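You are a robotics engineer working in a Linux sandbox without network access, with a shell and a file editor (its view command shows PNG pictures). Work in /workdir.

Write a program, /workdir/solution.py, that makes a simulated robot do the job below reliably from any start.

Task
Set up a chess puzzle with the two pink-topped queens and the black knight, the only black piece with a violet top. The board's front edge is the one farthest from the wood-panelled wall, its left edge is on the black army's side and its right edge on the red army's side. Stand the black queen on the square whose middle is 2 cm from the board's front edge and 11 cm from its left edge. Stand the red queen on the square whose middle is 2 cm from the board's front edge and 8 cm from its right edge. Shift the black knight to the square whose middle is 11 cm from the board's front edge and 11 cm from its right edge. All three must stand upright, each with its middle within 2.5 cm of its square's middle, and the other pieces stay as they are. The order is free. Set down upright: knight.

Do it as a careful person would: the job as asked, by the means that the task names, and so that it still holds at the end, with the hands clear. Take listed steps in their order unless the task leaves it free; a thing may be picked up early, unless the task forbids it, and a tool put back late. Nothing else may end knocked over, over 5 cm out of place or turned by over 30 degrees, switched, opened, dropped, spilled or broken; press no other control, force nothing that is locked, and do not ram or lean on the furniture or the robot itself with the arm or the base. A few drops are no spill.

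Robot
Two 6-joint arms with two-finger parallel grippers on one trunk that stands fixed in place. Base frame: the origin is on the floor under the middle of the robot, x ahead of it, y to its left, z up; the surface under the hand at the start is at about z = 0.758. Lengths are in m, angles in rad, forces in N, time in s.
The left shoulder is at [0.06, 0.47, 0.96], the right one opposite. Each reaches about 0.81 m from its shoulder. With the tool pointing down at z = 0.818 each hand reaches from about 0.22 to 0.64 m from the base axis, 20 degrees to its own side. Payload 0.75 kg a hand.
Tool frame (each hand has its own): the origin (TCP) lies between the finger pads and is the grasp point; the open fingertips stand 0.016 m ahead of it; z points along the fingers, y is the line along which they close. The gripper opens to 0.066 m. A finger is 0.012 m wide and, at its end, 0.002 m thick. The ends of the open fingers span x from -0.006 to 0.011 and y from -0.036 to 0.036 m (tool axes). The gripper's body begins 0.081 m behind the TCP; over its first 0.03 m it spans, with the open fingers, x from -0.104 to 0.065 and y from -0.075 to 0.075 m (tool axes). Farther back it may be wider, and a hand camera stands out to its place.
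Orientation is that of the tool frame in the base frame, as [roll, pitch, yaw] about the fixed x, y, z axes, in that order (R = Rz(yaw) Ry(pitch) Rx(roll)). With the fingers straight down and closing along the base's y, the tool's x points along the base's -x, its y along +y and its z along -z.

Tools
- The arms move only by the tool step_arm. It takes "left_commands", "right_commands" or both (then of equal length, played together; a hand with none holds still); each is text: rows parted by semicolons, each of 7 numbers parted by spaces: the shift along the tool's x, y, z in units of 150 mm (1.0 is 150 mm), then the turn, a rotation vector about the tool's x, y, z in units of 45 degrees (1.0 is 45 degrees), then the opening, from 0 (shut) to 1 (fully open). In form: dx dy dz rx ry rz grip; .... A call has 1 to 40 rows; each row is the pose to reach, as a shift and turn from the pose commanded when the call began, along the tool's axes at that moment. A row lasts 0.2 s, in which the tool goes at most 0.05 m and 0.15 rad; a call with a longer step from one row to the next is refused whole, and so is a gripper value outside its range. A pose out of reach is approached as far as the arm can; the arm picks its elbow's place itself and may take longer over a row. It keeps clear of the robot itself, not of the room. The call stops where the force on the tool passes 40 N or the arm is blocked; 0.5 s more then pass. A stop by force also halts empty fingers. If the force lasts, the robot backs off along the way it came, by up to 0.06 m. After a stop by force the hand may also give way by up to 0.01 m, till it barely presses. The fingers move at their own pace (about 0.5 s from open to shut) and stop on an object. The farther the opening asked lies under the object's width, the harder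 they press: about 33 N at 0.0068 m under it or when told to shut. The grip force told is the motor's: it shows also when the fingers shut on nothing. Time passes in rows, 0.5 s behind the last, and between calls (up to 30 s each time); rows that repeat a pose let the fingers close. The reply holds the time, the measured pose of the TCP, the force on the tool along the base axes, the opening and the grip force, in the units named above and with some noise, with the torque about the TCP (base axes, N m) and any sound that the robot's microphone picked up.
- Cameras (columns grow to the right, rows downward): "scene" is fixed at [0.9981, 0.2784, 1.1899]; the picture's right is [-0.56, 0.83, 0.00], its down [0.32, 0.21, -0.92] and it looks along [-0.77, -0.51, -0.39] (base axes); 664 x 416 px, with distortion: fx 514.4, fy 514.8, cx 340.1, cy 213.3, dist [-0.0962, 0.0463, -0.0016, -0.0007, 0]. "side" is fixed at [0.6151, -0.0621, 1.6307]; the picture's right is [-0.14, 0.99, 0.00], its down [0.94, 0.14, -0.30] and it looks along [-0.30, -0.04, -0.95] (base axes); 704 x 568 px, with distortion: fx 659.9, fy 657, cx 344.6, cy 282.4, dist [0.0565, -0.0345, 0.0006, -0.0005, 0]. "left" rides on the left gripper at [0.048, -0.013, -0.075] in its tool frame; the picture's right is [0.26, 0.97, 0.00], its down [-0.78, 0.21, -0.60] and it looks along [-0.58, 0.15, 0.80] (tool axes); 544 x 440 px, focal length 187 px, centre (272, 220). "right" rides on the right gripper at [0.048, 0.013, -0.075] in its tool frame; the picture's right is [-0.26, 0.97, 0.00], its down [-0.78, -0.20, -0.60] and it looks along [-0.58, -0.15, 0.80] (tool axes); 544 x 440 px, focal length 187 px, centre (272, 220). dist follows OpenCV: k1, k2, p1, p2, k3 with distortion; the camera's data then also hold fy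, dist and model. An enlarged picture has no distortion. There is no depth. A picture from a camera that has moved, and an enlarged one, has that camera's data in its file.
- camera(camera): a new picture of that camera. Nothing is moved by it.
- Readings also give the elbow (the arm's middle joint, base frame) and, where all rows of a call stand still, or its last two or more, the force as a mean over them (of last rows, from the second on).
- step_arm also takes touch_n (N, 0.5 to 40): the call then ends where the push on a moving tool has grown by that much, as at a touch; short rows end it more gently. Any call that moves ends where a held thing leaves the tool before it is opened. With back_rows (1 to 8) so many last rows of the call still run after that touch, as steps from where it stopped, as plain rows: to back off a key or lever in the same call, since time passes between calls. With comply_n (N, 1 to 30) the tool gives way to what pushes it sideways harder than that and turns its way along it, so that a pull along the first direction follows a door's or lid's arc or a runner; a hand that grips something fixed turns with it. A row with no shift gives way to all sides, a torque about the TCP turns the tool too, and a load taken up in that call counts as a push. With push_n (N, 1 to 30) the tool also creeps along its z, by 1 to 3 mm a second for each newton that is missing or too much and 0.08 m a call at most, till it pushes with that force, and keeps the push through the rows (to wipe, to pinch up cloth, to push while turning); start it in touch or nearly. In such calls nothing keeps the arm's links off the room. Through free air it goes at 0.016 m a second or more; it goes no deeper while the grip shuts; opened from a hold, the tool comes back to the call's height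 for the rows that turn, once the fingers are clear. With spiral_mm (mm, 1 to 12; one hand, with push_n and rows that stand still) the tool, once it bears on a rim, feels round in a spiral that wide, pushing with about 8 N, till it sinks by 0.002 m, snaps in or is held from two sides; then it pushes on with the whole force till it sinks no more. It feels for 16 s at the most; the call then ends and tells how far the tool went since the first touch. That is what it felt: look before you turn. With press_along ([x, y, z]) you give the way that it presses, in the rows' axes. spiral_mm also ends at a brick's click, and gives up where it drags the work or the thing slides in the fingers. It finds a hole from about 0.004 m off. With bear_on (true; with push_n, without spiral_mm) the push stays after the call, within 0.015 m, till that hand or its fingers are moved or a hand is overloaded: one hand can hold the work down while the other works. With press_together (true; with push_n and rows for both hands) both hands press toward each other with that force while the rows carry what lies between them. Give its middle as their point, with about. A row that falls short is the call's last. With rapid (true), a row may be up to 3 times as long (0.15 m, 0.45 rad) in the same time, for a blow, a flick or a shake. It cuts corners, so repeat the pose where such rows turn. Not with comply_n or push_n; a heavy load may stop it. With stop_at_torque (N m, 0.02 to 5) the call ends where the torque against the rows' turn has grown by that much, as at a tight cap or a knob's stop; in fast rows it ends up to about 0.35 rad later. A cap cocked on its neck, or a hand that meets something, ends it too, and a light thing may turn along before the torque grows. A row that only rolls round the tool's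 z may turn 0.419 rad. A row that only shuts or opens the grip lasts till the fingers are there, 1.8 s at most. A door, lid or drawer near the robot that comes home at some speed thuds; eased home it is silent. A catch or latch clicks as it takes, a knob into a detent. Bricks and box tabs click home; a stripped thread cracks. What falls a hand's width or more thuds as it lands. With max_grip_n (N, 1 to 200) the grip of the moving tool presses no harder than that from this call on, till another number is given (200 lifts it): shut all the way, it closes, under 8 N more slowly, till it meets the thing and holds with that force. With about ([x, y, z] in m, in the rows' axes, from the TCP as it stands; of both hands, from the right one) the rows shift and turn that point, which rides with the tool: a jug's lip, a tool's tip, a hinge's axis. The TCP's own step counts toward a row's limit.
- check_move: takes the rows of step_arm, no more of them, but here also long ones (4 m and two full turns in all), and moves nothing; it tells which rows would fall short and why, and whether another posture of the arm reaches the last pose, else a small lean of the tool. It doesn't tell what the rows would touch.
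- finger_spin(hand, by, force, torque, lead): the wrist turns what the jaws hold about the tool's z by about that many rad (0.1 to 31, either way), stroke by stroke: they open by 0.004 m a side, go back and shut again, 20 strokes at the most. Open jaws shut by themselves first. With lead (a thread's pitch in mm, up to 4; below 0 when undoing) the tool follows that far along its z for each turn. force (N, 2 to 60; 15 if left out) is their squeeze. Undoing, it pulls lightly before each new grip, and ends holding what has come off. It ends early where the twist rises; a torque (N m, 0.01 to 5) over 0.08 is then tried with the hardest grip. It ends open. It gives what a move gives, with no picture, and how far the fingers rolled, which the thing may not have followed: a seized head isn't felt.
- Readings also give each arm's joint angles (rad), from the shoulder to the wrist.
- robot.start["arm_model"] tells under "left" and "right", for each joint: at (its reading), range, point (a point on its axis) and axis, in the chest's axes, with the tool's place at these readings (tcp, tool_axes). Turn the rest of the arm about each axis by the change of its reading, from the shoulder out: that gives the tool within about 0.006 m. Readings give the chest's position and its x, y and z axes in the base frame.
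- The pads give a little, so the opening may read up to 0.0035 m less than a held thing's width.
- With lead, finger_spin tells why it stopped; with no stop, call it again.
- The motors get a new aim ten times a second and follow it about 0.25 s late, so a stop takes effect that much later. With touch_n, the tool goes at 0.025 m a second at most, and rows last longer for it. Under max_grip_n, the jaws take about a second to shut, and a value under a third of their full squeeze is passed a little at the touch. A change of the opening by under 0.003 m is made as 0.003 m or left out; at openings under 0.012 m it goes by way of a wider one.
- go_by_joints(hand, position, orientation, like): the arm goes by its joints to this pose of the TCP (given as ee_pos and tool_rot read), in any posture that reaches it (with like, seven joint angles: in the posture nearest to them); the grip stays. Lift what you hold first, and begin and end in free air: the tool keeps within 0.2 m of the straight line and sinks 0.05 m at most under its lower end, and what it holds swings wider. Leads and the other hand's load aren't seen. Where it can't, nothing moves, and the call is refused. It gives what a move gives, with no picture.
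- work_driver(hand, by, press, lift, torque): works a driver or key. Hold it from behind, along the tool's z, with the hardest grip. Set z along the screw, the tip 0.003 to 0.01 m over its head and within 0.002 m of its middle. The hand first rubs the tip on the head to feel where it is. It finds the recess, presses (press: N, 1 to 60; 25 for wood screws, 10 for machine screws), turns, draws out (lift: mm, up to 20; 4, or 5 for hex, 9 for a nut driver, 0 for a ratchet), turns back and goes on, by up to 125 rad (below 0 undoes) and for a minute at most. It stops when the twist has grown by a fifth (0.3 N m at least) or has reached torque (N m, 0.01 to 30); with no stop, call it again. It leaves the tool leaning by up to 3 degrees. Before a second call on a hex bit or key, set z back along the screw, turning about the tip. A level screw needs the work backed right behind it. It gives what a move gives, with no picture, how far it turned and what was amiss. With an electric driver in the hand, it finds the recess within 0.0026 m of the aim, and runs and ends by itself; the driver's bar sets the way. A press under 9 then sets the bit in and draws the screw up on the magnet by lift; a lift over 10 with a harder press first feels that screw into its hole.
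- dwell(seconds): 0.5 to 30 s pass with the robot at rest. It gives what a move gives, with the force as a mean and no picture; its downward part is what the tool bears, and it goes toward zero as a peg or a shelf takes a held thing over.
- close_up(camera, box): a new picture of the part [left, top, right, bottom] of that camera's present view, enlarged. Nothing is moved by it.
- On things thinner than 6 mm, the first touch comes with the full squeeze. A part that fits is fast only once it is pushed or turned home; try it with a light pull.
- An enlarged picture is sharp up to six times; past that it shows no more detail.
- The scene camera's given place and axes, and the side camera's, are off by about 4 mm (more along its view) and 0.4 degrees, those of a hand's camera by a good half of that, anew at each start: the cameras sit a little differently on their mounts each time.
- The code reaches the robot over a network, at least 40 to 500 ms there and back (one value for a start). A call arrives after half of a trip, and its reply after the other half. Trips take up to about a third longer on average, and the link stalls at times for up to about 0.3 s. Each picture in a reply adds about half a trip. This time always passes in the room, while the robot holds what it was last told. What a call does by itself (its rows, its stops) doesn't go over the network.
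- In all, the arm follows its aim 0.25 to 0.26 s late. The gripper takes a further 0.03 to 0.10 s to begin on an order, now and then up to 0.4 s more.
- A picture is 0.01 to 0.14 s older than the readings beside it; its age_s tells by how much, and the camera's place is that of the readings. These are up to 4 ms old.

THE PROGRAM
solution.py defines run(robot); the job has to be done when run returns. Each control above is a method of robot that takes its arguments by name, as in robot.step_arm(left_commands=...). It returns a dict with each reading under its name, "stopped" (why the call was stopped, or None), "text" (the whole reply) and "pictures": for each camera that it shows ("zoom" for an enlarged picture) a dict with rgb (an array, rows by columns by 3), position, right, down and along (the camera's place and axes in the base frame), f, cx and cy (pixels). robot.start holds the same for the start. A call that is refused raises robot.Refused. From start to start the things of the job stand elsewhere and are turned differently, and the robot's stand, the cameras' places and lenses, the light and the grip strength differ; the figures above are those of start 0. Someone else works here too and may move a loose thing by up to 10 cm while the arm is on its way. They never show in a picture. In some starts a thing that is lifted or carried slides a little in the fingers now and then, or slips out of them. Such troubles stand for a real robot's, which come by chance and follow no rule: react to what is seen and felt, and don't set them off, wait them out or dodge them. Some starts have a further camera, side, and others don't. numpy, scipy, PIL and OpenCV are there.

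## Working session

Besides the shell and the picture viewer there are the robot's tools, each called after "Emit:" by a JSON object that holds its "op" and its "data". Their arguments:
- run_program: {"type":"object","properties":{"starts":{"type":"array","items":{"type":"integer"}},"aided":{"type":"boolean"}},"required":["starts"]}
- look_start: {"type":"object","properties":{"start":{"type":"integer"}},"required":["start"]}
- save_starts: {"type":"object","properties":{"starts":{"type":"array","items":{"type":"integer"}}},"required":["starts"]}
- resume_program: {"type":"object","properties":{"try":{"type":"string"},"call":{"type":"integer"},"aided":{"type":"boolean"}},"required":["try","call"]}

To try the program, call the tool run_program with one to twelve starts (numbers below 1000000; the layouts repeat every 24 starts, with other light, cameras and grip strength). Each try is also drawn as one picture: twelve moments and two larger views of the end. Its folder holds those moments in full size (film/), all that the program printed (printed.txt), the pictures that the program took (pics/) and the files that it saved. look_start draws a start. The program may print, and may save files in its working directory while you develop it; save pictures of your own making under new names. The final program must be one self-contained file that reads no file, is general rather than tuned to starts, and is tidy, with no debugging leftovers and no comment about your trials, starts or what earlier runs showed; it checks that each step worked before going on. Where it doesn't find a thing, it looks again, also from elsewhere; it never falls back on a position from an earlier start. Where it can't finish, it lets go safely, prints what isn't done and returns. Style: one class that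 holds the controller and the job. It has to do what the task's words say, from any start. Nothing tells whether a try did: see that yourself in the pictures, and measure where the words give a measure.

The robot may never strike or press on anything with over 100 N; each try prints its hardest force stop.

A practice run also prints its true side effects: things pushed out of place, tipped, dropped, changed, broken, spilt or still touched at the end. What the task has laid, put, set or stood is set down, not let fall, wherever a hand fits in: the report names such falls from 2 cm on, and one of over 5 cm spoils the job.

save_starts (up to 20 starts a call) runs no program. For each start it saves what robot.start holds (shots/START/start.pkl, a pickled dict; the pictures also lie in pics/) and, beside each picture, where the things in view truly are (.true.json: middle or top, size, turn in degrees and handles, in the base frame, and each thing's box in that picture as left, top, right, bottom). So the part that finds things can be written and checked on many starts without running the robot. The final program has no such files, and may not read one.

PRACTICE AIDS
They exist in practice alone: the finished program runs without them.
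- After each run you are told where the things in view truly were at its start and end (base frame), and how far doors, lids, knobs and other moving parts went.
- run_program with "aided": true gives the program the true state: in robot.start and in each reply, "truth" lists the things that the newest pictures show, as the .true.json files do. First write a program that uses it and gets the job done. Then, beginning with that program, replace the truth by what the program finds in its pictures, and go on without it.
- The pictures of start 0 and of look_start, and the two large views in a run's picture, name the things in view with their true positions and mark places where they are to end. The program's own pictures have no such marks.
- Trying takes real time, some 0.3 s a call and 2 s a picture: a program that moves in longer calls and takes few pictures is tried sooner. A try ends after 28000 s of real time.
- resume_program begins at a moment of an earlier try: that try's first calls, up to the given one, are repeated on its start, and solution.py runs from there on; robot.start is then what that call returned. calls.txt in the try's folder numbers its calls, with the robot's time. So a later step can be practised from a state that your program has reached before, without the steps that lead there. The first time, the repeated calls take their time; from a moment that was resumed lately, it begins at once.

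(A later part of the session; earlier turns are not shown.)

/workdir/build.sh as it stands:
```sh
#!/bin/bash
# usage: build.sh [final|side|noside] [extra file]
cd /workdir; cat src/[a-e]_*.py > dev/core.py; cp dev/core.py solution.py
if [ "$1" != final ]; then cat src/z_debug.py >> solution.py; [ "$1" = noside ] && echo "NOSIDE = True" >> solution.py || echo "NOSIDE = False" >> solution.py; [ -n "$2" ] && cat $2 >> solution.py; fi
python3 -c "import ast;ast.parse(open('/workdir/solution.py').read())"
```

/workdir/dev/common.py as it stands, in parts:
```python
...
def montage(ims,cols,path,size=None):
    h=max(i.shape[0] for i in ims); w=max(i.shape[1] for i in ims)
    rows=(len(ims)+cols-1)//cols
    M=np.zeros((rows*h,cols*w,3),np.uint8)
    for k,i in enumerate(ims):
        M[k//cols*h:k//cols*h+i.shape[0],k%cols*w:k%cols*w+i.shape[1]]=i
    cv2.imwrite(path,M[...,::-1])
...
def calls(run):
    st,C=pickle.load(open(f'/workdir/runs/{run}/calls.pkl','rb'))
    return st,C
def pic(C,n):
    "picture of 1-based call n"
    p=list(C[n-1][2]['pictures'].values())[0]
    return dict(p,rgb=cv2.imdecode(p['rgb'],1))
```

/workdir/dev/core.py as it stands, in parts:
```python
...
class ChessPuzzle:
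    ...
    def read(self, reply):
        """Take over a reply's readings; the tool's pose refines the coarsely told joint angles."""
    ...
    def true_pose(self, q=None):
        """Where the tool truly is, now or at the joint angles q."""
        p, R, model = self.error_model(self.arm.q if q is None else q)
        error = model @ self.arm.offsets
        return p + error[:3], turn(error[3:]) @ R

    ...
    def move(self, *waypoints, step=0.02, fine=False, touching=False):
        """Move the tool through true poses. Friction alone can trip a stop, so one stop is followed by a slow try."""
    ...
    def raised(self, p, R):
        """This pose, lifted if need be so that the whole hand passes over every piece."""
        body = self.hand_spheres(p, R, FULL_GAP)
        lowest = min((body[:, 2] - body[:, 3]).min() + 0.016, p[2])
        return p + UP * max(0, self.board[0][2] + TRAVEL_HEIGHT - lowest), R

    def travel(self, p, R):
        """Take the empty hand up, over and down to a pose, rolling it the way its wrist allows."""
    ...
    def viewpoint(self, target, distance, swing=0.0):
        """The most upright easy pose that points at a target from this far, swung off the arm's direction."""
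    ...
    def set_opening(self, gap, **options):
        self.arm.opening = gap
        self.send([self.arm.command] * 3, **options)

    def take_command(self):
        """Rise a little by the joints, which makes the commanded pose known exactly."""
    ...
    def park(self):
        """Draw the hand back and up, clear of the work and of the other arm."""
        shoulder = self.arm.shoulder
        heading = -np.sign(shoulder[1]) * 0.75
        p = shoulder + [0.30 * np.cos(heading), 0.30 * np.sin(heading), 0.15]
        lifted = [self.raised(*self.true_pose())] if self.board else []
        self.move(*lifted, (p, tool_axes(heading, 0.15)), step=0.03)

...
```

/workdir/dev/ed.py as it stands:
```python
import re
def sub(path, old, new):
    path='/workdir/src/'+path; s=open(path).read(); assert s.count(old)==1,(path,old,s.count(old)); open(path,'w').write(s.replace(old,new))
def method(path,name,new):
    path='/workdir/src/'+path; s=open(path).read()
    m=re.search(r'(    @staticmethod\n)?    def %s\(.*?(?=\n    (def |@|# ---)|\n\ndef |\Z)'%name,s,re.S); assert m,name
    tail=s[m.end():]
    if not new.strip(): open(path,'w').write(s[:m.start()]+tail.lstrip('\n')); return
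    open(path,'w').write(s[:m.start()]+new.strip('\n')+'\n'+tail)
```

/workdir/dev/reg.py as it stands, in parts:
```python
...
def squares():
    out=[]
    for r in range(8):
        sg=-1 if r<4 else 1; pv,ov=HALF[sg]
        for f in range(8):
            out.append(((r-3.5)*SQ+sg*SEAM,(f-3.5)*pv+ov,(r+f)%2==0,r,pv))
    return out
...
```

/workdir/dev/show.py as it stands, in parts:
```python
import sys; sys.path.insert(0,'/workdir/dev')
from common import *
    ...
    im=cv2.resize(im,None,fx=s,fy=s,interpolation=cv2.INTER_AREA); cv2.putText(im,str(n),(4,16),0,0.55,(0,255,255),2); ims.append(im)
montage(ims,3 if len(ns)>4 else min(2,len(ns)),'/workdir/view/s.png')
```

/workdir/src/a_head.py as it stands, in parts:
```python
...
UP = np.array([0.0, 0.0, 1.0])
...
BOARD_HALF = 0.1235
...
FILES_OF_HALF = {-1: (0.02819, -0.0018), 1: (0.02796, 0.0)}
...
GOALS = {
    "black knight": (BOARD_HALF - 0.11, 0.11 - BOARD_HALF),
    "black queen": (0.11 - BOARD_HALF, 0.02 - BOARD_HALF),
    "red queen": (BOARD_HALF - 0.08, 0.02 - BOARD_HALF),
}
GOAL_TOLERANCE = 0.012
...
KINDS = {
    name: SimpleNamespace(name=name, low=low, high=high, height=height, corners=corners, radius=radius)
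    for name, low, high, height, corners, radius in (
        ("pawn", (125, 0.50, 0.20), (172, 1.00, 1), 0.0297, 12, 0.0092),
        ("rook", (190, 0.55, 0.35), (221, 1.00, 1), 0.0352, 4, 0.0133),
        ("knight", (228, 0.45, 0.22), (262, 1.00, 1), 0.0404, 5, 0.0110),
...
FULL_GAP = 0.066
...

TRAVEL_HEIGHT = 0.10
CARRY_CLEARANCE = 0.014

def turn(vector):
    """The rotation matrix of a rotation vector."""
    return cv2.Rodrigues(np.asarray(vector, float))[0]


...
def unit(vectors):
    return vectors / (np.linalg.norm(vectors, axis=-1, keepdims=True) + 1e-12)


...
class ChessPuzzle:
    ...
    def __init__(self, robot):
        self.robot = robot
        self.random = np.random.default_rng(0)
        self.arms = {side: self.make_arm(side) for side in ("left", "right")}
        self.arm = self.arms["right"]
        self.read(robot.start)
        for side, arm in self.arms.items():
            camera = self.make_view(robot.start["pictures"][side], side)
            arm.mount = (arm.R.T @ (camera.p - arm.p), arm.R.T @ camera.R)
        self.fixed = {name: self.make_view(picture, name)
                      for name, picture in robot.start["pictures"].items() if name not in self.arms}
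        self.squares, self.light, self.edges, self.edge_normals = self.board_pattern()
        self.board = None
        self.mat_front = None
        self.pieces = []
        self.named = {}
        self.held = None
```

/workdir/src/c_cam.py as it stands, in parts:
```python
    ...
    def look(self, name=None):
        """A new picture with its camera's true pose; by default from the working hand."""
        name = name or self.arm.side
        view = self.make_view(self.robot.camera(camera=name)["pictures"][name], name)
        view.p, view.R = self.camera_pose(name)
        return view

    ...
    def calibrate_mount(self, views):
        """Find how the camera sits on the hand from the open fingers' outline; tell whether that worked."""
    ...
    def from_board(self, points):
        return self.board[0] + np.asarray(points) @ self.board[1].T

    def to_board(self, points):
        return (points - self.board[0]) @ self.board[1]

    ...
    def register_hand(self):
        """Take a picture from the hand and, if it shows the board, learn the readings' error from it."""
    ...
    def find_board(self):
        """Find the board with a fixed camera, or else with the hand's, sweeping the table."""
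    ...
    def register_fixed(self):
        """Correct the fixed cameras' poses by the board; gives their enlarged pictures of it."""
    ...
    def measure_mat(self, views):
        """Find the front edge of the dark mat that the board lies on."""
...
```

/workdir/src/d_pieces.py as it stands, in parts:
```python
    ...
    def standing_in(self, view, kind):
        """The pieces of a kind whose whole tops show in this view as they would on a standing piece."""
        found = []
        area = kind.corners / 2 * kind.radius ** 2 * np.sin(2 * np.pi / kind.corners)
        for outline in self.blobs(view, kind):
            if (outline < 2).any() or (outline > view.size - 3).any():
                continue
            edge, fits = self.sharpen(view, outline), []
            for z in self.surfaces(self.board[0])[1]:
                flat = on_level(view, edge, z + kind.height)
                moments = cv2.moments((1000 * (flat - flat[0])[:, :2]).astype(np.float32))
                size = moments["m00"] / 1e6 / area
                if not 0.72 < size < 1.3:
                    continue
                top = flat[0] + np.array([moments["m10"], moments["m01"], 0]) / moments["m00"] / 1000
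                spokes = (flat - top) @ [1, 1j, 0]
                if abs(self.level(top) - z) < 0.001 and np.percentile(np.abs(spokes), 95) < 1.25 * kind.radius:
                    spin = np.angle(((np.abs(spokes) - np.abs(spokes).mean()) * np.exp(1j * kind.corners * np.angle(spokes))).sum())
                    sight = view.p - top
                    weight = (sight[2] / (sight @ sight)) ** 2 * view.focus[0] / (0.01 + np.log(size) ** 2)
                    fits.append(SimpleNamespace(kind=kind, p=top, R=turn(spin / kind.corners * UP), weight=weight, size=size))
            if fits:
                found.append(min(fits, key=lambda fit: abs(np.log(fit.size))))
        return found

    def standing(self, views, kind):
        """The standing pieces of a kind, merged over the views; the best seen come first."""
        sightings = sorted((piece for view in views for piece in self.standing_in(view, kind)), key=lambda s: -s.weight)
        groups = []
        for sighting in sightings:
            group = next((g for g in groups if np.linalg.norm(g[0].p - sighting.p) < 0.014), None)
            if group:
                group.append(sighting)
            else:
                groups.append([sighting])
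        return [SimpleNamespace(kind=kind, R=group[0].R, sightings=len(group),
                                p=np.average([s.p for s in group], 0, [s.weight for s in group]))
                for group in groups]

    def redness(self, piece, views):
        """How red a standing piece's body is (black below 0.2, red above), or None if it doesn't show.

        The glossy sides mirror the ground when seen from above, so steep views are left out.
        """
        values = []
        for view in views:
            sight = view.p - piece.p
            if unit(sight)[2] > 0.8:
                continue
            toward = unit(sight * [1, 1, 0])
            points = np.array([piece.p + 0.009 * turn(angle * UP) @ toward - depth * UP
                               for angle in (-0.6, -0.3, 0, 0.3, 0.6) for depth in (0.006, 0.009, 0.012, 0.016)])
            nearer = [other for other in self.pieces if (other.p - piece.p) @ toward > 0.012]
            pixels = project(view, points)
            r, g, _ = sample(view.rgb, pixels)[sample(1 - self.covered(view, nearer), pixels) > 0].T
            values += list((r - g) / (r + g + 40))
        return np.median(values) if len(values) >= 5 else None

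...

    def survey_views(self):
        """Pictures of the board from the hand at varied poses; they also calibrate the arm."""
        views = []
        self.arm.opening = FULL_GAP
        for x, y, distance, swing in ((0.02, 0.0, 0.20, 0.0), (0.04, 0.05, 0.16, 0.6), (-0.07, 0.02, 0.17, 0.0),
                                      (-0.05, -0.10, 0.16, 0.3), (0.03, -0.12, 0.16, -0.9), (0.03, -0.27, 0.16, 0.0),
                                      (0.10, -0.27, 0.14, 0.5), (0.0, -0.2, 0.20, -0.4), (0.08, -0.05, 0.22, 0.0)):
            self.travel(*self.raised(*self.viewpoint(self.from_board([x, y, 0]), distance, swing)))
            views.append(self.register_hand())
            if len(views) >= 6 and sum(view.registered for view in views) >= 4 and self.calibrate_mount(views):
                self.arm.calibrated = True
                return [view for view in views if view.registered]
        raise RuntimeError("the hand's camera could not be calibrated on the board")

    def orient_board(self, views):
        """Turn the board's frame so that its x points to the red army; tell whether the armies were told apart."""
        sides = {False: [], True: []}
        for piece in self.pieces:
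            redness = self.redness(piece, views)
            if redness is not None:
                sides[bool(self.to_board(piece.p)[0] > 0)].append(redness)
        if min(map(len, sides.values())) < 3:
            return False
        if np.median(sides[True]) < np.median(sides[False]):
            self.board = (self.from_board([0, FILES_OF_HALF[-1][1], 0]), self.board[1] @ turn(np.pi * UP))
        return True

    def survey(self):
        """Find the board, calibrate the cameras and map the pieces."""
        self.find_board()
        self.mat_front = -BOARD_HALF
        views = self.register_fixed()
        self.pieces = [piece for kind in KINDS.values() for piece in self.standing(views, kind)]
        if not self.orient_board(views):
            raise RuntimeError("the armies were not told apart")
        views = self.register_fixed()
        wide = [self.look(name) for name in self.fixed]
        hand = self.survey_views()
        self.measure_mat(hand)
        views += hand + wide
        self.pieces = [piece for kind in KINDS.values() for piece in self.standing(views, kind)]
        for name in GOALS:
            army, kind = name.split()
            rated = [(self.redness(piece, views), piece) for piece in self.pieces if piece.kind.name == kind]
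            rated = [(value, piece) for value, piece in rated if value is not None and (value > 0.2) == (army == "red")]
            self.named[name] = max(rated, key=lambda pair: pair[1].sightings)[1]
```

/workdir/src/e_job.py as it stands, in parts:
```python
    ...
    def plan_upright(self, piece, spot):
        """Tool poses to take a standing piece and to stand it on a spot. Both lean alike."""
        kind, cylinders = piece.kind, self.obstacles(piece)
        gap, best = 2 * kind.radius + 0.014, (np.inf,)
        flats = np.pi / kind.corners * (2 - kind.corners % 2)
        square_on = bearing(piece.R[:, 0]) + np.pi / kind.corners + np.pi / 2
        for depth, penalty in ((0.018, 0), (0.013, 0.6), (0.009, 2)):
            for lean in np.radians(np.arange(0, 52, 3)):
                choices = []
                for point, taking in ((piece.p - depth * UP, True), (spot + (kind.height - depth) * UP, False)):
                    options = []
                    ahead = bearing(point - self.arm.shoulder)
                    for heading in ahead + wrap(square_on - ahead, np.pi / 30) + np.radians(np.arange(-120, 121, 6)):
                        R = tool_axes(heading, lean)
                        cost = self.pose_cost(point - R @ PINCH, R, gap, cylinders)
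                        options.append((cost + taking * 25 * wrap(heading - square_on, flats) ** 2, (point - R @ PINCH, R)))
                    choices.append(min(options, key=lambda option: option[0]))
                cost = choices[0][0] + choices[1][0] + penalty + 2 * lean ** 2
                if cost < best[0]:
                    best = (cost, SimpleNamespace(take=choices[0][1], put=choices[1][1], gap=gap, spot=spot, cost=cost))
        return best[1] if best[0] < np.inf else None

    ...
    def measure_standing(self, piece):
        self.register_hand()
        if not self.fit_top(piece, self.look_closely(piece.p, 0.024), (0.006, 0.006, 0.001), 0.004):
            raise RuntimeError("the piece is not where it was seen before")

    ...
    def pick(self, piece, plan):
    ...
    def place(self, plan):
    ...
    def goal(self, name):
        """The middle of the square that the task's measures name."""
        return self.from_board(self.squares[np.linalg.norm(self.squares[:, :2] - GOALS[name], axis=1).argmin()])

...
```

```bash
cd /workdir && python3 - <<'E'
import sys; sys.path.insert(0,'/workdir/dev')
from ed import *
sub('a_head.py','''TRAVEL_HEIGHT = 0.10
''','''# Where the hand looks from: the point aimed at (board's x and y), the distance and the hand's swing.
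VIEWPOINTS = (
    (0.02, 0.0, 0.20, 0.0), (0.04, 0.05, 0.16, 0.6), (-0.07, 0.02, 0.17, 0.0), (-0.05, -0.10, 0.16, 0.3),
    (0.03, -0.12, 0.16, -0.9), (0.03, -0.27, 0.16, 0.0), (0.12, -0.14, 0.11, 0.4), (0.14, -0.30, 0.14, 0.5),
    (-0.06, -0.24, 0.12, -0.4), (0.12, 0.0, 0.11, 0.0),
)
TRAVEL_HEIGHT = 0.10
''')
sub('d_pieces.py','''R=turn(spin / kind.corners * UP), weight=weight, size=size))''','''R=turn(spin / kind.corners * UP),
                                                weight=weight, size=size, view=view))''')
sub('d_pieces.py','sightings=len(group),','views=[s.view for s in group],')
sub('d_pieces.py','def redness(self, piece, views):','def redness(self, piece):')
sub('d_pieces.py','''        for view in views:
            sight = view.p - piece.p''','''        for view in piece.views:
            sight = view.p - piece.p''')
method('d_pieces.py','survey_views','''
    def map_pieces(self, views):
        """Map the standing pieces and pick out those that the task names."""
        self.pieces = [piece for kind in KINDS.values() for piece in self.standing(views, kind)]
        self.named = {}
        for piece in sorted(self.pieces, key=lambda piece: len(piece.views)):
            piece.redness = self.redness(piece)
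            if piece.redness is not None:
                name = f"{'red' if piece.redness > 0.2 else 'black'} {piece.kind.name}"
                if name in GOALS:
                    self.named[name] = piece

    def view_from(self, target, distance, swing):
        self.arm.opening = FULL_GAP
        self.travel(*self.raised(*self.viewpoint(target, distance, swing)))
        return self.register_hand()

    def tour(self):
        """Look at the work from one place after another; yields all the pictures so far."""
        views = []
        for x, y, distance, swing in VIEWPOINTS:
            views.append(self.view_from(self.from_board([x, y, 0]), distance, swing))
            yield views
''')
method('d_pieces.py','orient_board','''
    def orient_board(self):
        """Turn the board's frame so that its x points to the red army."""
        views = self.register_fixed()
        for swing in (0.0, 0.6, -0.6, None):
            self.map_pieces(views)
            sides = [[piece.redness for piece in self.pieces
                      if piece.redness is not None and side * self.to_board(piece.p)[0] > 0] for side in (-1, 1)]
            if min(map(len, sides)) >= 4 and abs(np.median(sides[0]) - np.median(sides[1])) > 0.1:
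                break
            if swing is None:
                raise RuntimeError("the armies were not told apart")
            nearer = turn(swing * UP) @ unit((self.arm.shoulder - self.board[0]) * [1, 1, 0])
            view = self.view_from(self.board[0] + 0.2 * nearer, 0.13, 0.0)
            views += [view] * view.registered
        if np.median(sides[0]) > np.median(sides[1]):
            self.board = (self.from_board([0, FILES_OF_HALF[-1][1], 0]), self.board[1] @ turn(np.pi * UP))

    def calibrate_hand(self):
        """Learn the hand's true pose and its camera's mount from pictures at varied poses; gives these."""
        for views in self.tour():
            registered = [view for view in views if view.registered]
            if len(views) >= 7 and len(registered) >= 4 and self.calibrate_mount(views):
                self.arm.calibrated = True
                return registered
        raise RuntimeError("the hand's camera could not be calibrated on the board")

    def fixed_views(self):
        return self.register_fixed() + [self.look(name) for name in self.fixed]
''')
method('d_pieces.py','survey','''
    def survey(self):
        """Find the board, calibrate the cameras and map the pieces."""
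        self.find_board()
        self.orient_board()
        fixed = self.fixed_views()
        hand = self.calibrate_hand()
        self.measure_mat(hand)
        self.map_pieces(fixed + hand)

    def survey_again(self):
        """Map the pieces anew, looking from further places while one of the three is missing."""
        self.park()
        fixed = self.fixed_views()
        for hand in self.tour():
            if len(hand) >= 7:
                self.map_pieces(fixed + hand)
                if len(self.named) == len(GOALS):
                    return
''')
sub('a_head.py','self.mat_front = None','self.mat_front = -BOARD_HALF')
method('e_job.py','run','''
    def undone(self):
        """The names of the pieces that are not known to stand on their squares."""
        return [name for name in GOALS if name not in self.named or self.named[name].R[2, 2] < 0.99
                or np.linalg.norm((self.named[name].p - self.goal(name))[:2]) > GOAL_TOLERANCE]

    def bring(self, name):
        piece, spot = self.named[name], self.goal(name)
        plan = self.plan_upright(piece, spot)
        self.travel(plan.take[0] + 0.045 * UP, plan.take[1])
        self.measure_standing(piece)
        plan = self.plan_upright(piece, spot)
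        self.pick(piece, plan)
        self.place(plan)

    def let_go(self):
        self.held = None
        self.look()
        self.set_opening(0.032)
        self.look()
        self.move(self.raised(*self.true_pose()), step=0.008)

    def run(self):
        for side in ("left", "right"):
            self.arm = self.arms[side]
            self.take_command()
            self.park()
        self.survey()
        for _ in range(4):
            try:
                for name in self.undone():
                    if name in self.named:
                        self.bring(name)
            except RuntimeError as trouble:
                print(f"Looking again: {trouble}.")
                self.let_go()
            self.survey_again()
            if not self.undone():
                break
        print("undone", self.undone())
        self.park()
''')
sub('e_job.py','''        return best[1] if best[0] < np.inf else None''','''        if best[0] == np.inf:
            raise RuntimeError("no grip fits both the piece and its place")
        return best[1]''')
sub('z_debug.py','''    locate=''','''    map_pieces=lambda s, a, r: 'n %d ' % len(s.pieces) + ' '.join('%s:%s/%d' % (p.kind.name[0], p.redness and '%.2f' % p.redness, len(p.views)) for p in s.pieces if p.kind.name in ('queen', 'knight')),
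    bring=lambda s, a, r: a[0], let_go=lambda s, a, r: '', board_from=lambda s, a, r: '%s %s' % (a[0].name, r),
    locate=''')
E
./build.sh noside
```

```text
(no output)
```

Emit:
{"op": "run_program", "data": {"starts": [1,2,3,4,5,6], "aided": true}}

```text
start 1: the program ran to its end; ended at 187 s after 128 calls; force stops 0; side effects: none; picture: runs/007_start1/film.png
truly, at the start (base frame, m): chess knight middle [0.603, -0.182, 0.798], turned -123.0 degrees; chess square e5 top [0.58, -0.249, 0.778], turned -135.0 degrees; chess queen middle [0.486, 0.008, 0.763], turned -58.0 degrees; chess square h4 top [0.541, -0.165, 0.778], turned -135.0 degrees; chess queen middle [0.386, -0.068, 0.763], turned -52.0 degrees; chess square h6 top [0.501, -0.209, 0.778], turned -135.0 degrees; chess rook middle [0.461, -0.252, 0.795], turned -136.0 degrees; chess knight middle [0.48, -0.272, 0.798], turned -105.0 degrees; chess pawn middle [0.483, -0.229, 0.793], turned -143.0 degrees; chess pawn middle [0.5, -0.247, 0.793], turned 175.0 degrees; chess bishop middle [0.5, -0.288, 0.798], turned -49.0 degrees; chess king middle [0.519, -0.308, 0.803], turned -93.0 degrees; chess pawn middle [0.52, -0.266, 0.793], turned -80.0 degrees; chess bishop middle [0.56, -0.349, 0.798], turned -77.0 degrees; chess pawn middle [0.583, -0.288, 0.793], turned -141.0 degrees; chess board middle [0.558, -0.292, 0.769], turned -135.0 degrees
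truly, at the end (base frame, m): chess knight middle [0.582, -0.247, 0.798], turned -87.0 degrees; chess square e5 top [0.58, -0.249, 0.778], turned -135.0 degrees; chess queen middle [0.546, -0.163, 0.801], turned -88.0 degrees; chess square h4 top [0.541, -0.165, 0.778], turned -135.0 degrees; chess queen middle [0.502, -0.208, 0.801], turned -65.0 degrees; chess square h6 top [0.501, -0.209, 0.778], turned -135.0 degrees; chess rook middle [0.461, -0.252, 0.795], turned -136.0 degrees; chess knight middle [0.48, -0.272, 0.798], turned -105.0 degrees; chess pawn middle [0.483, -0.229, 0.793], turned -143.0 degrees; chess bishop middle [0.5, -0.288, 0.798], turned -49.0 degrees; chess pawn middle [0.5, -0.247, 0.793], turned 175.0 degrees; chess king middle [0.519, -0.308, 0.803], turned -93.0 degrees; chess pawn middle [0.52, -0.266, 0.793], turned -80.0 degrees; chess bishop middle [0.56, -0.349, 0.798], turned -77.0 degrees; chess board middle [0.558, -0.292, 0.769], turned -135.0 degrees; chess pawn middle [0.583, -0.288, 0.793], turned -141.0 degrees
truly, parts that move: chess board half turns from 0 (shut) to 180 (open) degrees: 0 at the start, 0 to 0 on the way, -0 at the end
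undone []

start 2: the program ran to its end; ended at 193 s after 131 calls; force stops 0; side effects: none; picture: runs/007_start2/film.png
truly, at the start (base frame, m): chess knight middle [0.603, -0.182, 0.798], turned -123.0 degrees; chess square e5 top [0.58, -0.249, 0.778], turned -135.0 degrees; chess queen middle [0.476, -0.037, 0.763], turned -54.0 degrees; chess square h4 top [0.541, -0.166, 0.778], turned -135.0 degrees; chess queen middle [0.38, -0.11, 0.763], turned 141.0 degrees; chess square h6 top [0.501, -0.209, 0.778], turned -135.0 degrees; chess rook middle [0.461, -0.252, 0.795], turned -136.0 degrees; chess knight middle [0.48, -0.272, 0.798], turned -105.0 degrees; chess bishop middle [0.5, -0.288, 0.798], turned -49.0 degrees; chess pawn middle [0.483, -0.23, 0.793], turned -143.0 degrees; chess pawn middle [0.5, -0.247, 0.793], turned 175.0 degrees; chess king middle [0.519, -0.308, 0.803], turned -93.0 degrees; chess pawn middle [0.52, -0.267, 0.793], turned -80.0 degrees; chess bishop middle [0.56, -0.349, 0.798], turned -77.0 degrees; chess board middle [0.558, -0.293, 0.769], turned -135.0 degrees; chess pawn middle [0.583, -0.288, 0.793], turned -141.0 degrees
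truly, at the end (base frame, m): chess knight middle [0.583, -0.248, 0.798], turned -94.0 degrees; chess square e5 top [0.58, -0.249, 0.778], turned -135.0 degrees; chess queen middle [0.544, -0.164, 0.801], turned -90.0 degrees; chess square h4 top [0.541, -0.166, 0.778], turned -135.0 degrees; chess queen middle [0.504, -0.207, 0.801], turned 176.0 degrees; chess square h6 top [0.501, -0.209, 0.778], turned -135.0 degrees; chess rook middle [0.461, -0.252, 0.795], turned -136.0 degrees; chess knight middle [0.48, -0.272, 0.798], turned -105.0 degrees; chess pawn middle [0.483, -0.23, 0.793], turned -143.0 degrees; chess bishop middle [0.5, -0.288, 0.798], turned -49.0 degrees; chess pawn middle [0.5, -0.247, 0.793], turned 175.0 degrees; chess king middle [0.519, -0.308, 0.803], turned -93.0 degrees; chess pawn middle [0.52, -0.267, 0.793], turned -80.0 degrees; chess bishop middle [0.56, -0.349, 0.798], turned -77.0 degrees; chess board middle [0.558, -0.293, 0.769], turned -135.0 degrees; chess pawn middle [0.583, -0.288, 0.793], turned -141.0 degrees
truly, parts that move: chess board half turns from 0 (shut) to 180 (open) degrees: 0 at the start, 0 to 0 on the way, -0 at the end
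undone []

start 3: the program ran to its end; ended at 241 s after 155 calls; force stops 0; side effects: none; picture: runs/007_start3/film.png
truly, at the start (base frame, m): chess knight middle [0.603, -0.182, 0.798], turned -123.0 degrees; chess square e5 top [0.58, -0.249, 0.778], turned -135.0 degrees; chess queen middle [0.45, 0.015, 0.763], turned -177.0 degrees; chess square h4 top [0.541, -0.166, 0.778], turned -135.0 degrees; chess queen middle [0.393, -0.064, 0.763], turned 151.0 degrees; chess square h6 top [0.501, -0.209, 0.778], turned -135.0 degrees; chess rook middle [0.461, -0.252, 0.795], turned -136.0 degrees; chess knight middle [0.48, -0.272, 0.798], turned -105.0 degrees; chess bishop middle [0.5, -0.288, 0.798], turned -49.0 degrees; chess pawn middle [0.483, -0.23, 0.793], turned -143.0 degrees; chess pawn middle [0.5, -0.247, 0.793], turned 175.0 degrees; chess king middle [0.519, -0.308, 0.803], turned -93.0 degrees; chess pawn middle [0.52, -0.267, 0.793], turned -80.0 degrees; chess bishop middle [0.56, -0.349, 0.798], turned -77.0 degrees; chess board middle [0.558, -0.293, 0.769], turned -135.0 degrees; chess pawn middle [0.583, -0.288, 0.793], turned -141.0 degrees
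truly, at the end (base frame, m): chess knight middle [0.582, -0.246, 0.798], turned -89.0 degrees; chess square e5 top [0.58, -0.249, 0.778], turned -135.0 degrees; chess queen middle [0.543, -0.163, 0.801], turned 153.0 degrees; chess square h4 top [0.541, -0.166, 0.778], turned -135.0 degrees; chess queen middle [0.504, -0.207, 0.801], turned 174.0 degrees; chess square h6 top [0.501, -0.209, 0.778], turned -135.0 degrees; chess rook middle [0.461, -0.252, 0.795], turned -136.0 degrees; chess knight middle [0.48, -0.272, 0.798], turned -105.0 degrees; chess pawn middle [0.483, -0.23, 0.793], turned -143.0 degrees; chess bishop middle [0.5, -0.288, 0.798], turned -49.0 degrees; chess pawn middle [0.5, -0.247, 0.793], turned 175.0 degrees; chess king middle [0.519, -0.308, 0.803], turned -93.0 degrees; chess pawn middle [0.52, -0.267, 0.793], turned -80.0 degrees; chess bishop middle [0.56, -0.349, 0.798], turned -77.0 degrees; chess board middle [0.558, -0.293, 0.769], turned -135.0 degrees; chess pawn middle [0.583, -0.288, 0.793], turned -141.0 degrees
truly, parts that move: chess board half turns from 0 (shut) to 180 (open) degrees: 0 at the start, 0 to 0 on the way, -0 at the end
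Looking again: the piece is not where it was seen before.
undone []

start 4: the program ran to its end; ended at 203 s after 137 calls; force stops 0; side effects: none; picture: runs/007_start4/film.png
truly, at the start (base frame, m): chess knight middle [0.639, -0.147, 0.798], turned -123.0 degrees; chess square e5 top [0.615, -0.213, 0.778], turned -135.0 degrees; chess queen middle [0.488, 0.042, 0.763], turned -160.0 degrees; chess square h4 top [0.577, -0.13, 0.778], turned -135.0 degrees; chess queen middle [0.365, -0.057, 0.763], turned -174.0 degrees; chess square h6 top [0.536, -0.174, 0.778], turned -135.0 degrees; chess rook middle [0.497, -0.217, 0.795], turned -136.0 degrees; chess knight middle [0.516, -0.237, 0.798], turned -105.0 degrees; chess bishop middle [0.535, -0.253, 0.798], turned -49.0 degrees; chess pawn middle [0.519, -0.194, 0.793], turned -143.0 degrees; chess king middle [0.554, -0.273, 0.803], turned -93.0 degrees; chess pawn middle [0.535, -0.212, 0.793], turned 175.0 degrees; chess pawn middle [0.556, -0.231, 0.793], turned -80.0 degrees; chess bishop middle [0.595, -0.314, 0.798], turned -77.0 degrees; chess pawn middle [0.616, -0.291, 0.793], turned -65.0 degrees; chess pawn middle [0.618, -0.253, 0.793], turned -141.0 degrees
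truly, at the end (base frame, m): chess knight middle [0.617, -0.212, 0.798], turned -88.0 degrees; chess square e5 top [0.615, -0.213, 0.778], turned -135.0 degrees; chess queen middle [0.579, -0.127, 0.801], turned 152.0 degrees; chess square h4 top [0.577, -0.13, 0.778], turned -135.0 degrees; chess queen middle [0.539, -0.171, 0.801], turned 174.0 degrees; chess square h6 top [0.536, -0.174, 0.778], turned -135.0 degrees; chess rook middle [0.497, -0.217, 0.795], turned -136.0 degrees; chess knight middle [0.516, -0.237, 0.798], turned -105.0 degrees; chess bishop middle [0.535, -0.253, 0.798], turned -49.0 degrees; chess pawn middle [0.519, -0.194, 0.793], turned -143.0 degrees; chess pawn middle [0.535, -0.212, 0.793], turned 175.0 degrees; chess king middle [0.554, -0.273, 0.803], turned -93.0 degrees; chess pawn middle [0.556, -0.231, 0.793], turned -80.0 degrees; chess bishop middle [0.595, -0.314, 0.798], turned -77.0 degrees
truly, parts that move: chess board half turns from 0 (shut) to 180 (open) degrees: 0 at the start, 0 to 0 on the way, -0 at the end
undone []

start 5: the program ran to its end; ended at 188 s after 131 calls; force stops 0; side effects: none; picture: runs/007_start5/film.png
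truly, at the start (base frame, m): chess knight middle [0.671, -0.13, 0.798], turned 29.0 degrees; chess square e5 top [0.651, -0.178, 0.778], turned -135.0 degrees; chess queen middle [0.54, 0.059, 0.763], turned 178.0 degrees; chess square h4 top [0.612, -0.095, 0.778], turned -135.0 degrees; chess queen middle [0.43, -0.037, 0.763], turned 65.0 degrees; chess square h6 top [0.572, -0.138, 0.778], turned -135.0 degrees; chess rook middle [0.532, -0.181, 0.795], turned -136.0 degrees; chess knight middle [0.551, -0.202, 0.798], turned -105.0 degrees; chess pawn middle [0.554, -0.159, 0.793], turned -143.0 degrees; chess bishop middle [0.571, -0.217, 0.798], turned -49.0 degrees; chess pawn middle [0.57, -0.176, 0.793], turned 175.0 degrees; chess king middle [0.589, -0.237, 0.803], turned -93.0 degrees; chess pawn middle [0.591, -0.196, 0.793], turned -80.0 degrees; chess bishop middle [0.63, -0.279, 0.798], turned -77.0 degrees; chess board middle [0.628, -0.222, 0.769], turned -135.0 degrees; chess pawn middle [0.653, -0.218, 0.793], turned -141.0 degrees
truly, at the end (base frame, m): chess knight middle [0.651, -0.176, 0.798], turned -18.0 degrees; chess square e5 top [0.651, -0.178, 0.778], turned -135.0 degrees; chess queen middle [0.613, -0.092, 0.801], turned 155.0 degrees; chess square h4 top [0.612, -0.095, 0.778], turned -135.0 degrees; chess queen middle [0.573, -0.136, 0.801], turned 59.0 degrees; chess square h6 top [0.572, -0.138, 0.778], turned -135.0 degrees; chess rook middle [0.532, -0.181, 0.795], turned -136.0 degrees; chess knight middle [0.551, -0.202, 0.798], turned -105.0 degrees; chess bishop middle [0.571, -0.217, 0.798], turned -49.0 degrees; chess pawn middle [0.554, -0.159, 0.793], turned -143.0 degrees; chess king middle [0.589, -0.237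, 0.803], turned -93.0 degrees; chess pawn middle [0.57, -0.176, 0.793], turned 175.0 degrees
truly, parts that move: chess board half turns from 0 (shut) to 180 (open) degrees: 0 at the start, 0 to 0 on the way, 0 at the end
undone []

start 6: the program ran to its end; ended at 201 s after 134 calls; force stops 0; side effects: none; picture: runs/007_start6/film.png
truly, at the start (base frame, m): chess knight middle [0.595, -0.199, 0.798], turned 106.0 degrees; chess square e5 top [0.58, -0.249, 0.778], turned -135.0 degrees; chess queen middle [0.452, 0.004, 0.763], turned -38.0 degrees; chess square h4 top [0.541, -0.165, 0.778], turned -135.0 degrees; chess queen middle [0.386, -0.062, 0.763], turned -120.0 degrees; chess square h6 top [0.501, -0.209, 0.778], turned -135.0 degrees; chess rook middle [0.461, -0.252, 0.795], turned -136.0 degrees; chess knight middle [0.48, -0.272, 0.798], turned -105.0 degrees; chess pawn middle [0.483, -0.229, 0.793], turned -143.0 degrees; chess pawn middle [0.5, -0.247, 0.793], turned 175.0 degrees; chess bishop middle [0.5, -0.288, 0.798], turned -49.0 degrees; chess king middle [0.519, -0.308, 0.803], turned -93.0 degrees; chess pawn middle [0.52, -0.266, 0.793], turned -80.0 degrees; chess pawn middle [0.58, -0.128, 0.793], turned -97.0 degrees; chess rook middle [0.597, -0.104, 0.795], turned -135.0 degrees; chess pawn middle [0.599, -0.146, 0.793], turned 15.0 degrees
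truly, at the end (base frame, m): chess knight middle [0.579, -0.249, 0.798], turned 148.0 degrees; chess square e5 top [0.58, -0.249, 0.778], turned -135.0 degrees; chess queen middle [0.544, -0.163, 0.801], turned -26.0 degrees; chess square h4 top [0.541, -0.165, 0.778], turned -135.0 degrees; chess queen middle [0.503, -0.207, 0.801], turned -120.0 degrees; chess square h6 top [0.501, -0.209, 0.778], turned -135.0 degrees; chess rook middle [0.461, -0.252, 0.795], turned -136.0 degrees; chess knight middle [0.48, -0.272, 0.798], turned -105.0 degrees; chess pawn middle [0.483, -0.229, 0.793], turned -143.0 degrees; chess bishop middle [0.5, -0.288, 0.798], turned -49.0 degrees; chess pawn middle [0.5, -0.247, 0.793], turned 175.0 degrees; chess king middle [0.519, -0.308, 0.803], turned -93.0 degrees; chess pawn middle [0.52, -0.266, 0.793], turned -80.0 degrees; chess bishop middle [0.56, -0.349, 0.798], turned -77.0 degrees; chess board middle [0.558, -0.292, 0.769], turned -135.0 degrees; chess pawn middle [0.583, -0.288, 0.793], turned -141.0 degrees
truly, parts that move: chess board half turns from 0 (shut) to 180 (open) degrees: 0 at the start, 0 to 0 on the way, -0 at the end
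undone []
```

```bash
cd /workdir && for s in 1 2 3 4 5 6; do echo == $s; grep -E "board_from|map_pieces|RAISED|STOP|SOUND|False|plan_up" runs/007_start$s/log.txt | cut -c1-170 | awk '!/plan_up/ || (++n%2==0)'; done; grep -n -B8 RAISED runs/007_start3/log.txt | cut -c1-170
```

```text
== 1
6 board_from  scene True (1.1s)
7 map_pieces  n 26 k:-0.06/1 k:0.53/1 k:0.53/1 q:0.46/1 
23 map_pieces  n 32 k:0.52/5 k:0.01/7 k:0.54/6 q:0.46/3 q:0.09/4 
26 plan_upright  take [ 591.  -181.2  817.5] hd 51 lean 27 str 533 put [ 570.5 -247.9  817. ] hd 87 lean 27 str 535 cost 2.7 gap 36 (1.5s)
54 plan_upright  take [475.7   8.3 788. ] hd 62 lean 21 str 568 put [ 530.7 -162.3  822.9] hd 32 lean 21 str 500 cost 0.3 gap 35 (1.4s)
84 plan_upright  take [377.8 -62.4 788.2] hd 68 lean -0 str 520 put [ 493.4 -202.6  822.6] hd 56 lean -0 str 521 cost 0.2 gap 35 (2.1s)
127 map_pieces  n 32 k:0.02/8 k:0.52/5 k:0.54/6 q:0.01/7 q:0.49/7 
== 2
6 board_from  scene True (1.1s)
7 map_pieces  n 29 k:-0.01/1 k:0.53/1 k:0.50/1 q:0.08/1 q:0.59/1 
23 map_pieces  n 31 k:0.53/5 k:0.01/8 k:0.51/6 q:0.56/3 q:0.08/6 
26 plan_upright  take [ 597.1 -188.2  809.9] hd 51 lean 27 str 530 put [ 577.3 -255.   809.3] hd 87 lean 27 str 533 cost 2.7 gap 36 (1.6s)
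56 plan_upright  take [471.7 -42.1 779.9] hd 66 lean 9 str 569 put [ 539.  -168.3  815.2] hd 30 lean 9 str 542 cost 0.1 gap 35 (1.6s)
86 plan_upright  take [ 378.6 -113.7  780.8] hd 21 lean -0 str 483 put [ 499.8 -210.4  814.9] hd 57 lean -0 str 518 cost 0.2 gap 35 (2.0s)
130 map_pieces  n 31 k:0.03/8 k:0.54/5 k:0.51/6 q:0.57/8 q:0.03/7 
== 3
6 board_from  scene True (1.1s)
7 map_pieces  n 28 k:0.0/1 k:0.56/1 k:0.51/1 q:0.04/1 q:0.50/1 
23 map_pieces  n 33 k:0.56/4 k:0.58/5 k:0.03/7 q:0.50/3 q:0.04/5 
26 plan_upright  take [ 598.7 -181.2  810.9] hd 51 lean 27 str 529 put [ 578.7 -248.   810.4] hd 87 lean 27 str 531 cost 2.7 gap 36 (1.6s)
56 fit_top  False mid [449.1  17.8 760.5] tilt 0.0 | err [-0.9  2.8 -2.5] true tilt 0 
56 bring RAISED the piece is not where it was seen before
77 map_pieces  n 34 k:0.02/7 k:0.56/4 k:0.57/5 q:0.51/3 q:0.05/5 
77 plan_upright  take [449.3  17.6 778.3] hd 58 lean 15 str 571 put [ 539.5 -161.9  816.3] hd 34 lean 15 str 520 cost 0.2 gap 35 (1.5s)
109 plan_upright  take [394.8 -58.9 778. ] hd 29 lean -0 str 529 put [ 501.2 -203.   816. ] hd 59 lean -0 str 518 cost 0.2 gap 35 (2.1s)
154 map_pieces  n 33 k:0.02/7 k:0.58/4 k:0.60/5 q:0.02/7 q:0.56/6 
== 4
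6 board_from  scene True (1.1s)
7 map_pieces  n 27 k:-0.02/1 k:0.51/1 k:0.54/1 q:0.45/1 
23 map_pieces  n 31 k:0.52/5 k:0.54/6 k:0.02/6 q:0.45/3 q:0.07/4 
26 plan_upright  take [ 629.9 -152.6  808.7] hd 51 lean 30 str 568 put [ 610.2 -219.5  808.1] hd 87 lean 30 str 573 cost 2.7 gap 36 
58 plan_upright  take [479.3  34.9 778.1] hd 80 lean 33 str 569 put [ 567.8 -134.7  813.5] hd 32 lean 33 str 506 cost 0.8 gap 35 
90 plan_upright  take [360.1 -57.7 779.2] hd 66 lean -0 str 516 put [ 533.  -173.9  813.9] hd 54 lean -0 str 568 cost 0.2 gap 35 (1.9s)
136 map_pieces  n 31 k:0.02/8 k:0.53/5 k:0.54/6 q:0.51/8 q:-0.00/7 
== 5
6 board_from  scene True (1.2s)
7 map_pieces  n 29 k:0.00/1 k:0.57/1 k:0.56/1 q:0.47/1 
23 map_pieces  n 31 k:0.56/5 k:0.54/5 k:0.03/8 q:0.47/3 q:0.09/6 
26 plan_upright  take [ 667.4 -131.4  811.6] hd 30 lean 39 str 566 put [ 646.7 -172.7  811.6] hd -18 lean 39 str 573 cost 2.3 gap 36 
56 plan_upright  take [534.9  54.  780.2] hd 57 lean 42 str 574 put [607.8 -94.5 816.8] hd 33 lean 42 str 528 cost 1.2 gap 35 
86 plan_upright  take [430.5 -34.6 783.7] hd 64 lean 12 str 529 put [ 573.  -134.7  818.4] hd 58 lean 12 str 575 cost 0.4 gap 35 (1.5s)
130 map_pieces  n 31 k:0.03/8 k:0.57/5 k:0.54/6 q:0.50/8 q:0.03/8 
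== 6
6 board_from  scene True (1.2s)
7 map_pieces  n 26 k:-0.01/1 k:0.51/1 k:0.52/1 q:0.50/1 
23 map_pieces  n 31 k:0.51/5 k:0.00/7 k:0.51/6 q:0.52/3 q:0.06/4 
26 plan_upright  take [ 591.9 -201.4  810.7] hd 34 lean 9 str 571 put [ 575.  -250.5  810.6] hd 76 lean 9 str 546 cost 0.4 gap 36 (1.5s)
56 plan_upright  take [444.5   0.  780.9] hd 22 lean 15 str 568 put [ 535.5 -168.3  816.3] hd 34 lean 15 str 518 cost 0.2 gap 35 (1.5s)
87 plan_upright  take [381.4 -63.  781.4] hd 59 lean -0 str 524 put [ 497.2 -209.4  815.9] hd 59 lean -0 str 516 cost 0.2 gap 35 (2.0s)
133 map_pieces  n 31 k:0.51/5 k:0.01/8 k:0.52/6 q:0.01/7 q:0.52/7 
64-51 move  [ 579.5 -246.8  851.7] hd 87 lean 27 str 529 err [ 0.2  2.  -1.8] gap 35.7 
65-52 register  right [-0.2 -0.  -0.2] [-0. -0. -0.] 
66-53 fit_top  True mid [ 580.  -242.7  796.1] tilt 0.1 | err [-2.   3.3 -1.9] true tilt 0 
67-53 bring  black knight (4.2s)
68-53 plan_upright  take [449.   17.5 778.3] hd 59 lean 15 str 571 put [ 539.5 -161.9  816.3] hd 35 lean 15 str 520 cost 0.2 gap 35 (1.5s)
69-54 move  [449.   17.5 823.3] hd 59 lean 15 str 573 err [-2.9  0.1 -2.6] gap 35.7 
70-55 register  None 
71-56 fit_top  False mid [449.1  17.8 760.5] tilt 0.0 | err [-0.9  2.8 -2.5] true tilt 0 
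72:56 bring RAISED the piece is not where it was seen before
```

```bash
cd /workdir && cat >> dev/common.py <<'E'
def show(items,cols=3,w=400):
    ims=[]
    for run,ns in items:
        st,C=calls(run)
        for n in ns:
            im=pic(C,n)['rgb']; s=w/im.shape[1]
            im=cv2.resize(im,None,fx=s,fy=s,interpolation=cv2.INTER_AREA); cv2.putText(im,run[4:]+' '+str(n),(4,16),0,0.5,(0,255,255),2); ims.append(im)
    montage(ims,cols,'/workdir/view/s.png')
E
sed -n '/^56 plan/,/^83/p' runs/007_start5/log.txt | cut -c1-150; python3 -c "
import sys; sys.path.insert(0,'dev')
from common import *
show([('007_start3',[6,55,56,80]),('007_start5',[59,67])])"
```

```text
56 plan_upright  take [534.9  54.  780.2] hd 57 lean 42 str 574 put [607.8 -94.5 816.8] hd 33 lean 42 str 528 cost 1.2 gap 35 
57 move  [534.9  54.  812.2] hd 57 lean 42 str 573 err [ 1.  -1.3 -1.3] gap 36.4 
58 register  None 
59 fit_top  True mid [538.9  59.4 764.4] tilt 0.5 | err [-1.1  0.4  1.4] true tilt 0 
60 move fine [535.4  54.2 808.7] hd 57 lean 42 str 573 err [-0.5 -0.1  0.7] gap 36.4 
61 move  [535.4  54.2 788.7] hd 57 lean 42 str 574 err [ 0.4 -0.8  0.5] gap 36.4 
62 register  None 
63 fit_top  True mid [538.6  59.3 762.7] tilt 0.4 | err [-1.4  0.3 -0.3] true tilt 0 
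64 move fine [535.3  54.  779. ] hd 57 lean 42 str 574 err [0.2 0.4 1.3] gap 36.4 
65 move fine [535.3  54.  779. ] hd 57 lean 42 str 574 err [-1.4 -1.1 -1.5] gap 36.4 
66 move fine [535.3  54.  779. ] hd 57 lean 42 str 574 err [1.2 2.5 5. ] gap 36.4 
67 set_opening  gap 17.3 
68 fit_top  True mid [539.5  60.5 763.1] tilt 0.5 | err [-0.5  1.5  0.1] true tilt 0 
68 measure_held  [-6.   0.2  2. ] axis [-70.3  -0.7 -71.1] 
69 move fine [536.3  55.6 797.2] hd 57 lean 45 str 568 err [ 1.  -2.6 -2.9] gap 17.3 
70 fit_top  True mid [539.6  57.  773.9] tilt 3.1 | err [-0.4  1.  -0.1] true tilt 3 
70 measure_held  [-6.   0.2  2. ] axis [-70.3  -0.7 -71.1] 
70 route  n 29 z [797.  797.  814.9 814.9 814.9 834.8 834.8 834.7] 
71 move  [608.3 -94.4 834.7] hd 33 lean 45 str 522 err [-0.5  0.7 -3.3] gap 17.3 
72 fit_top  True mid [611.8 -90.8 811.4] tilt 0.1 | err [-1.2  2.2 -0.6] true tilt 0 
72 measure_held  [-5.6  0.3  1.4] axis [-70.2  -0.6 -71.2] 
73 register  right [0.4 0.1 0.1] [ 0.1 -0.  -0.1] 
74 move fine [609.  -94.1 825.6] hd 34 lean 45 str 522 err [-0.5 -0.7  1.4] gap 17.3 
75 fit_top  True mid [613.2 -91.3 807.2] tilt 2.6 | err [-0.8  1.7  0.2] true tilt 2 
75 measure_held  [-5.6  0.3  1.4] axis [-70.2  -0.6 -71.2] 
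76 register  right [ 0.1 -0.1 -0.2] [-0.1 -0.   0. ] 
77 move fine touching [607.3 -95.2 819.3] hd 34 lean 47 str 514 err [-1.3 -0.3  1.6] gap 17.3 
78 fit_top  True mid [611.4 -91.5 801.4] tilt 4.9 | err [-0.6  1.5 -0.6] true tilt 5 
78 measure_held  [-5.7  0.3  1.5] axis [-70.2  -0.5 -71.2] 
79 set_opening  gap 35.3 
80 move fine [605.3 -94.9 832.7] hd 34 lean 49 str 507 err [ 0.   1.5 -1.3] gap 35.3 
81 move  [605.3 -94.9 860.7] hd 34 lean 49 str 508 err [ 0.7 -0.3 -0.8] gap 35.3 
82 register  right [-0.1  0.3 -0.1] [ 0. -0.  0.] 
83 fit_top  True mid [611.  -91.4 802.4] tilt 0.5 | err [-2.   0.6  1.4] true tilt 0 Traceback (most recent call last):
  File "<string>", line 4, in <module>
    show([('007_start3',[6,55,56,80]),('007_start5',[59,67])])
    ~~~~^^^^^^^^^^^^^^^^^^^^^^^^^^^^^^^^^^^^^^^^^^^^^^^^^^^^^^
  File "/workdir/dev/common.py", line 38, in show
    im=pic(C,n)['rgb']; s=w/im.shape[1]
       ~~~^^^^^
  File "/workdir/dev/common.py", line 31, in pic
    p=list(C[n-1][2]['pictures'].values())[0]
      ~~~~~~~~~~~~~~~~~~~~~~~~~~~~~~~~~~~~^^^
IndexError: list index out of range
```

View /workdir/view/s.png

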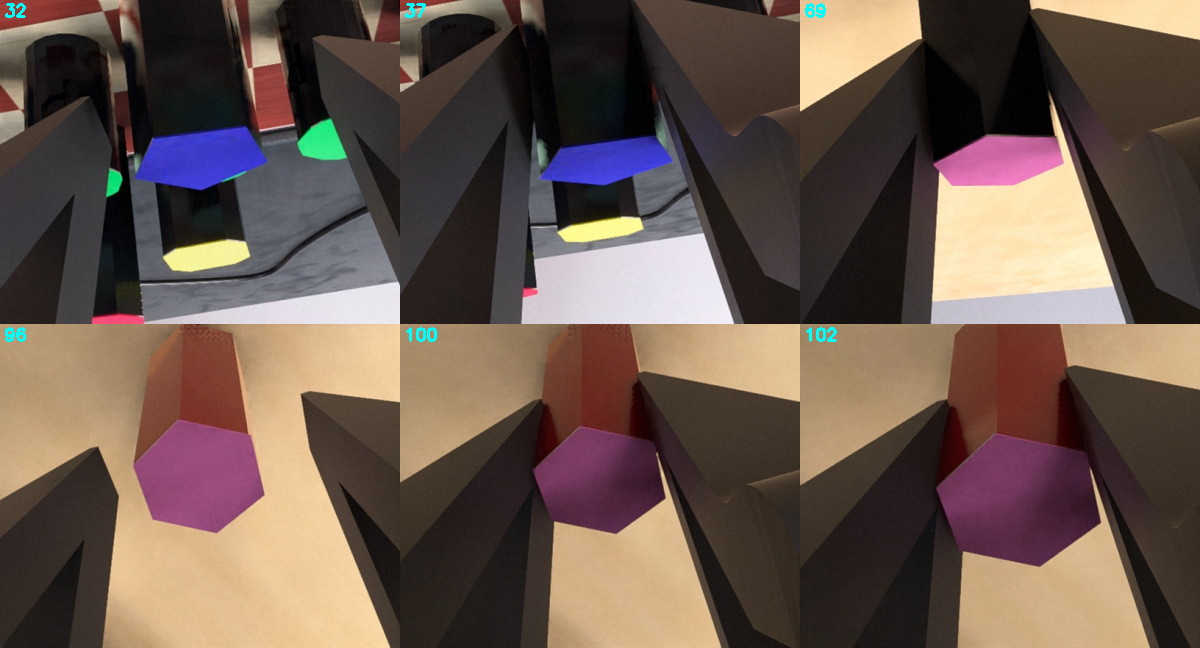

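```bash
cd /workdir && python3 - <<'E'
s=open('dev/common.py').read().replace('''    "picture of 1-based call n"
''','''    "picture of 1-based call n (or the next that has one)"
    while not C[n-1][2]['pictures']: n+=1
''');open('dev/common.py','w').write(s)
E
python3 -c "
import sys; sys.path.insert(0,'dev')
from common import *
show([('007_start3',[6,55,56,80]),('007_start5',[59,68])])"; sed -n '/^77 plan/,/^84/p' runs/007_start3/log.txt | cut -c1-150
```

```text
77 plan_upright  take [449.3  17.6 778.3] hd 58 lean 15 str 571 put [ 539.5 -161.9  816.3] hd 34 lean 15 str 520 cost 0.2 gap 35 (1.5s)
78 move  [449.3  17.6 823.3] hd 58 lean 15 str 574 err [-1.5  0.1 -0. ] gap 65.7 
79 register  None 
80 fit_top  True mid [447.6  16.8 763.5] tilt 0.2 | err [-2.4  1.8  0.5] true tilt 0 
80 plan_upright  take [447.4  16.5 781.3] hd 63 lean 15 str 570 put [ 539.5 -161.9  816.3] hd 33 lean 15 str 520 cost 0.2 gap 35 (1.5s)
81 move  [447.4  16.5 813.3] hd 63 lean 15 str 572 err [-1.2 -1.7 -4.9] gap 35.7 
82 register  None 
83 fit_top  True mid [447.7  16.5 763.4] tilt 0.4 | err [-2.3  1.5  0.4] true tilt 0 
84 move fine [447.4  16.1 809.3] hd 63 lean 15 str 571 err [1.6 2.1 4.3] gap 35.7 
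```

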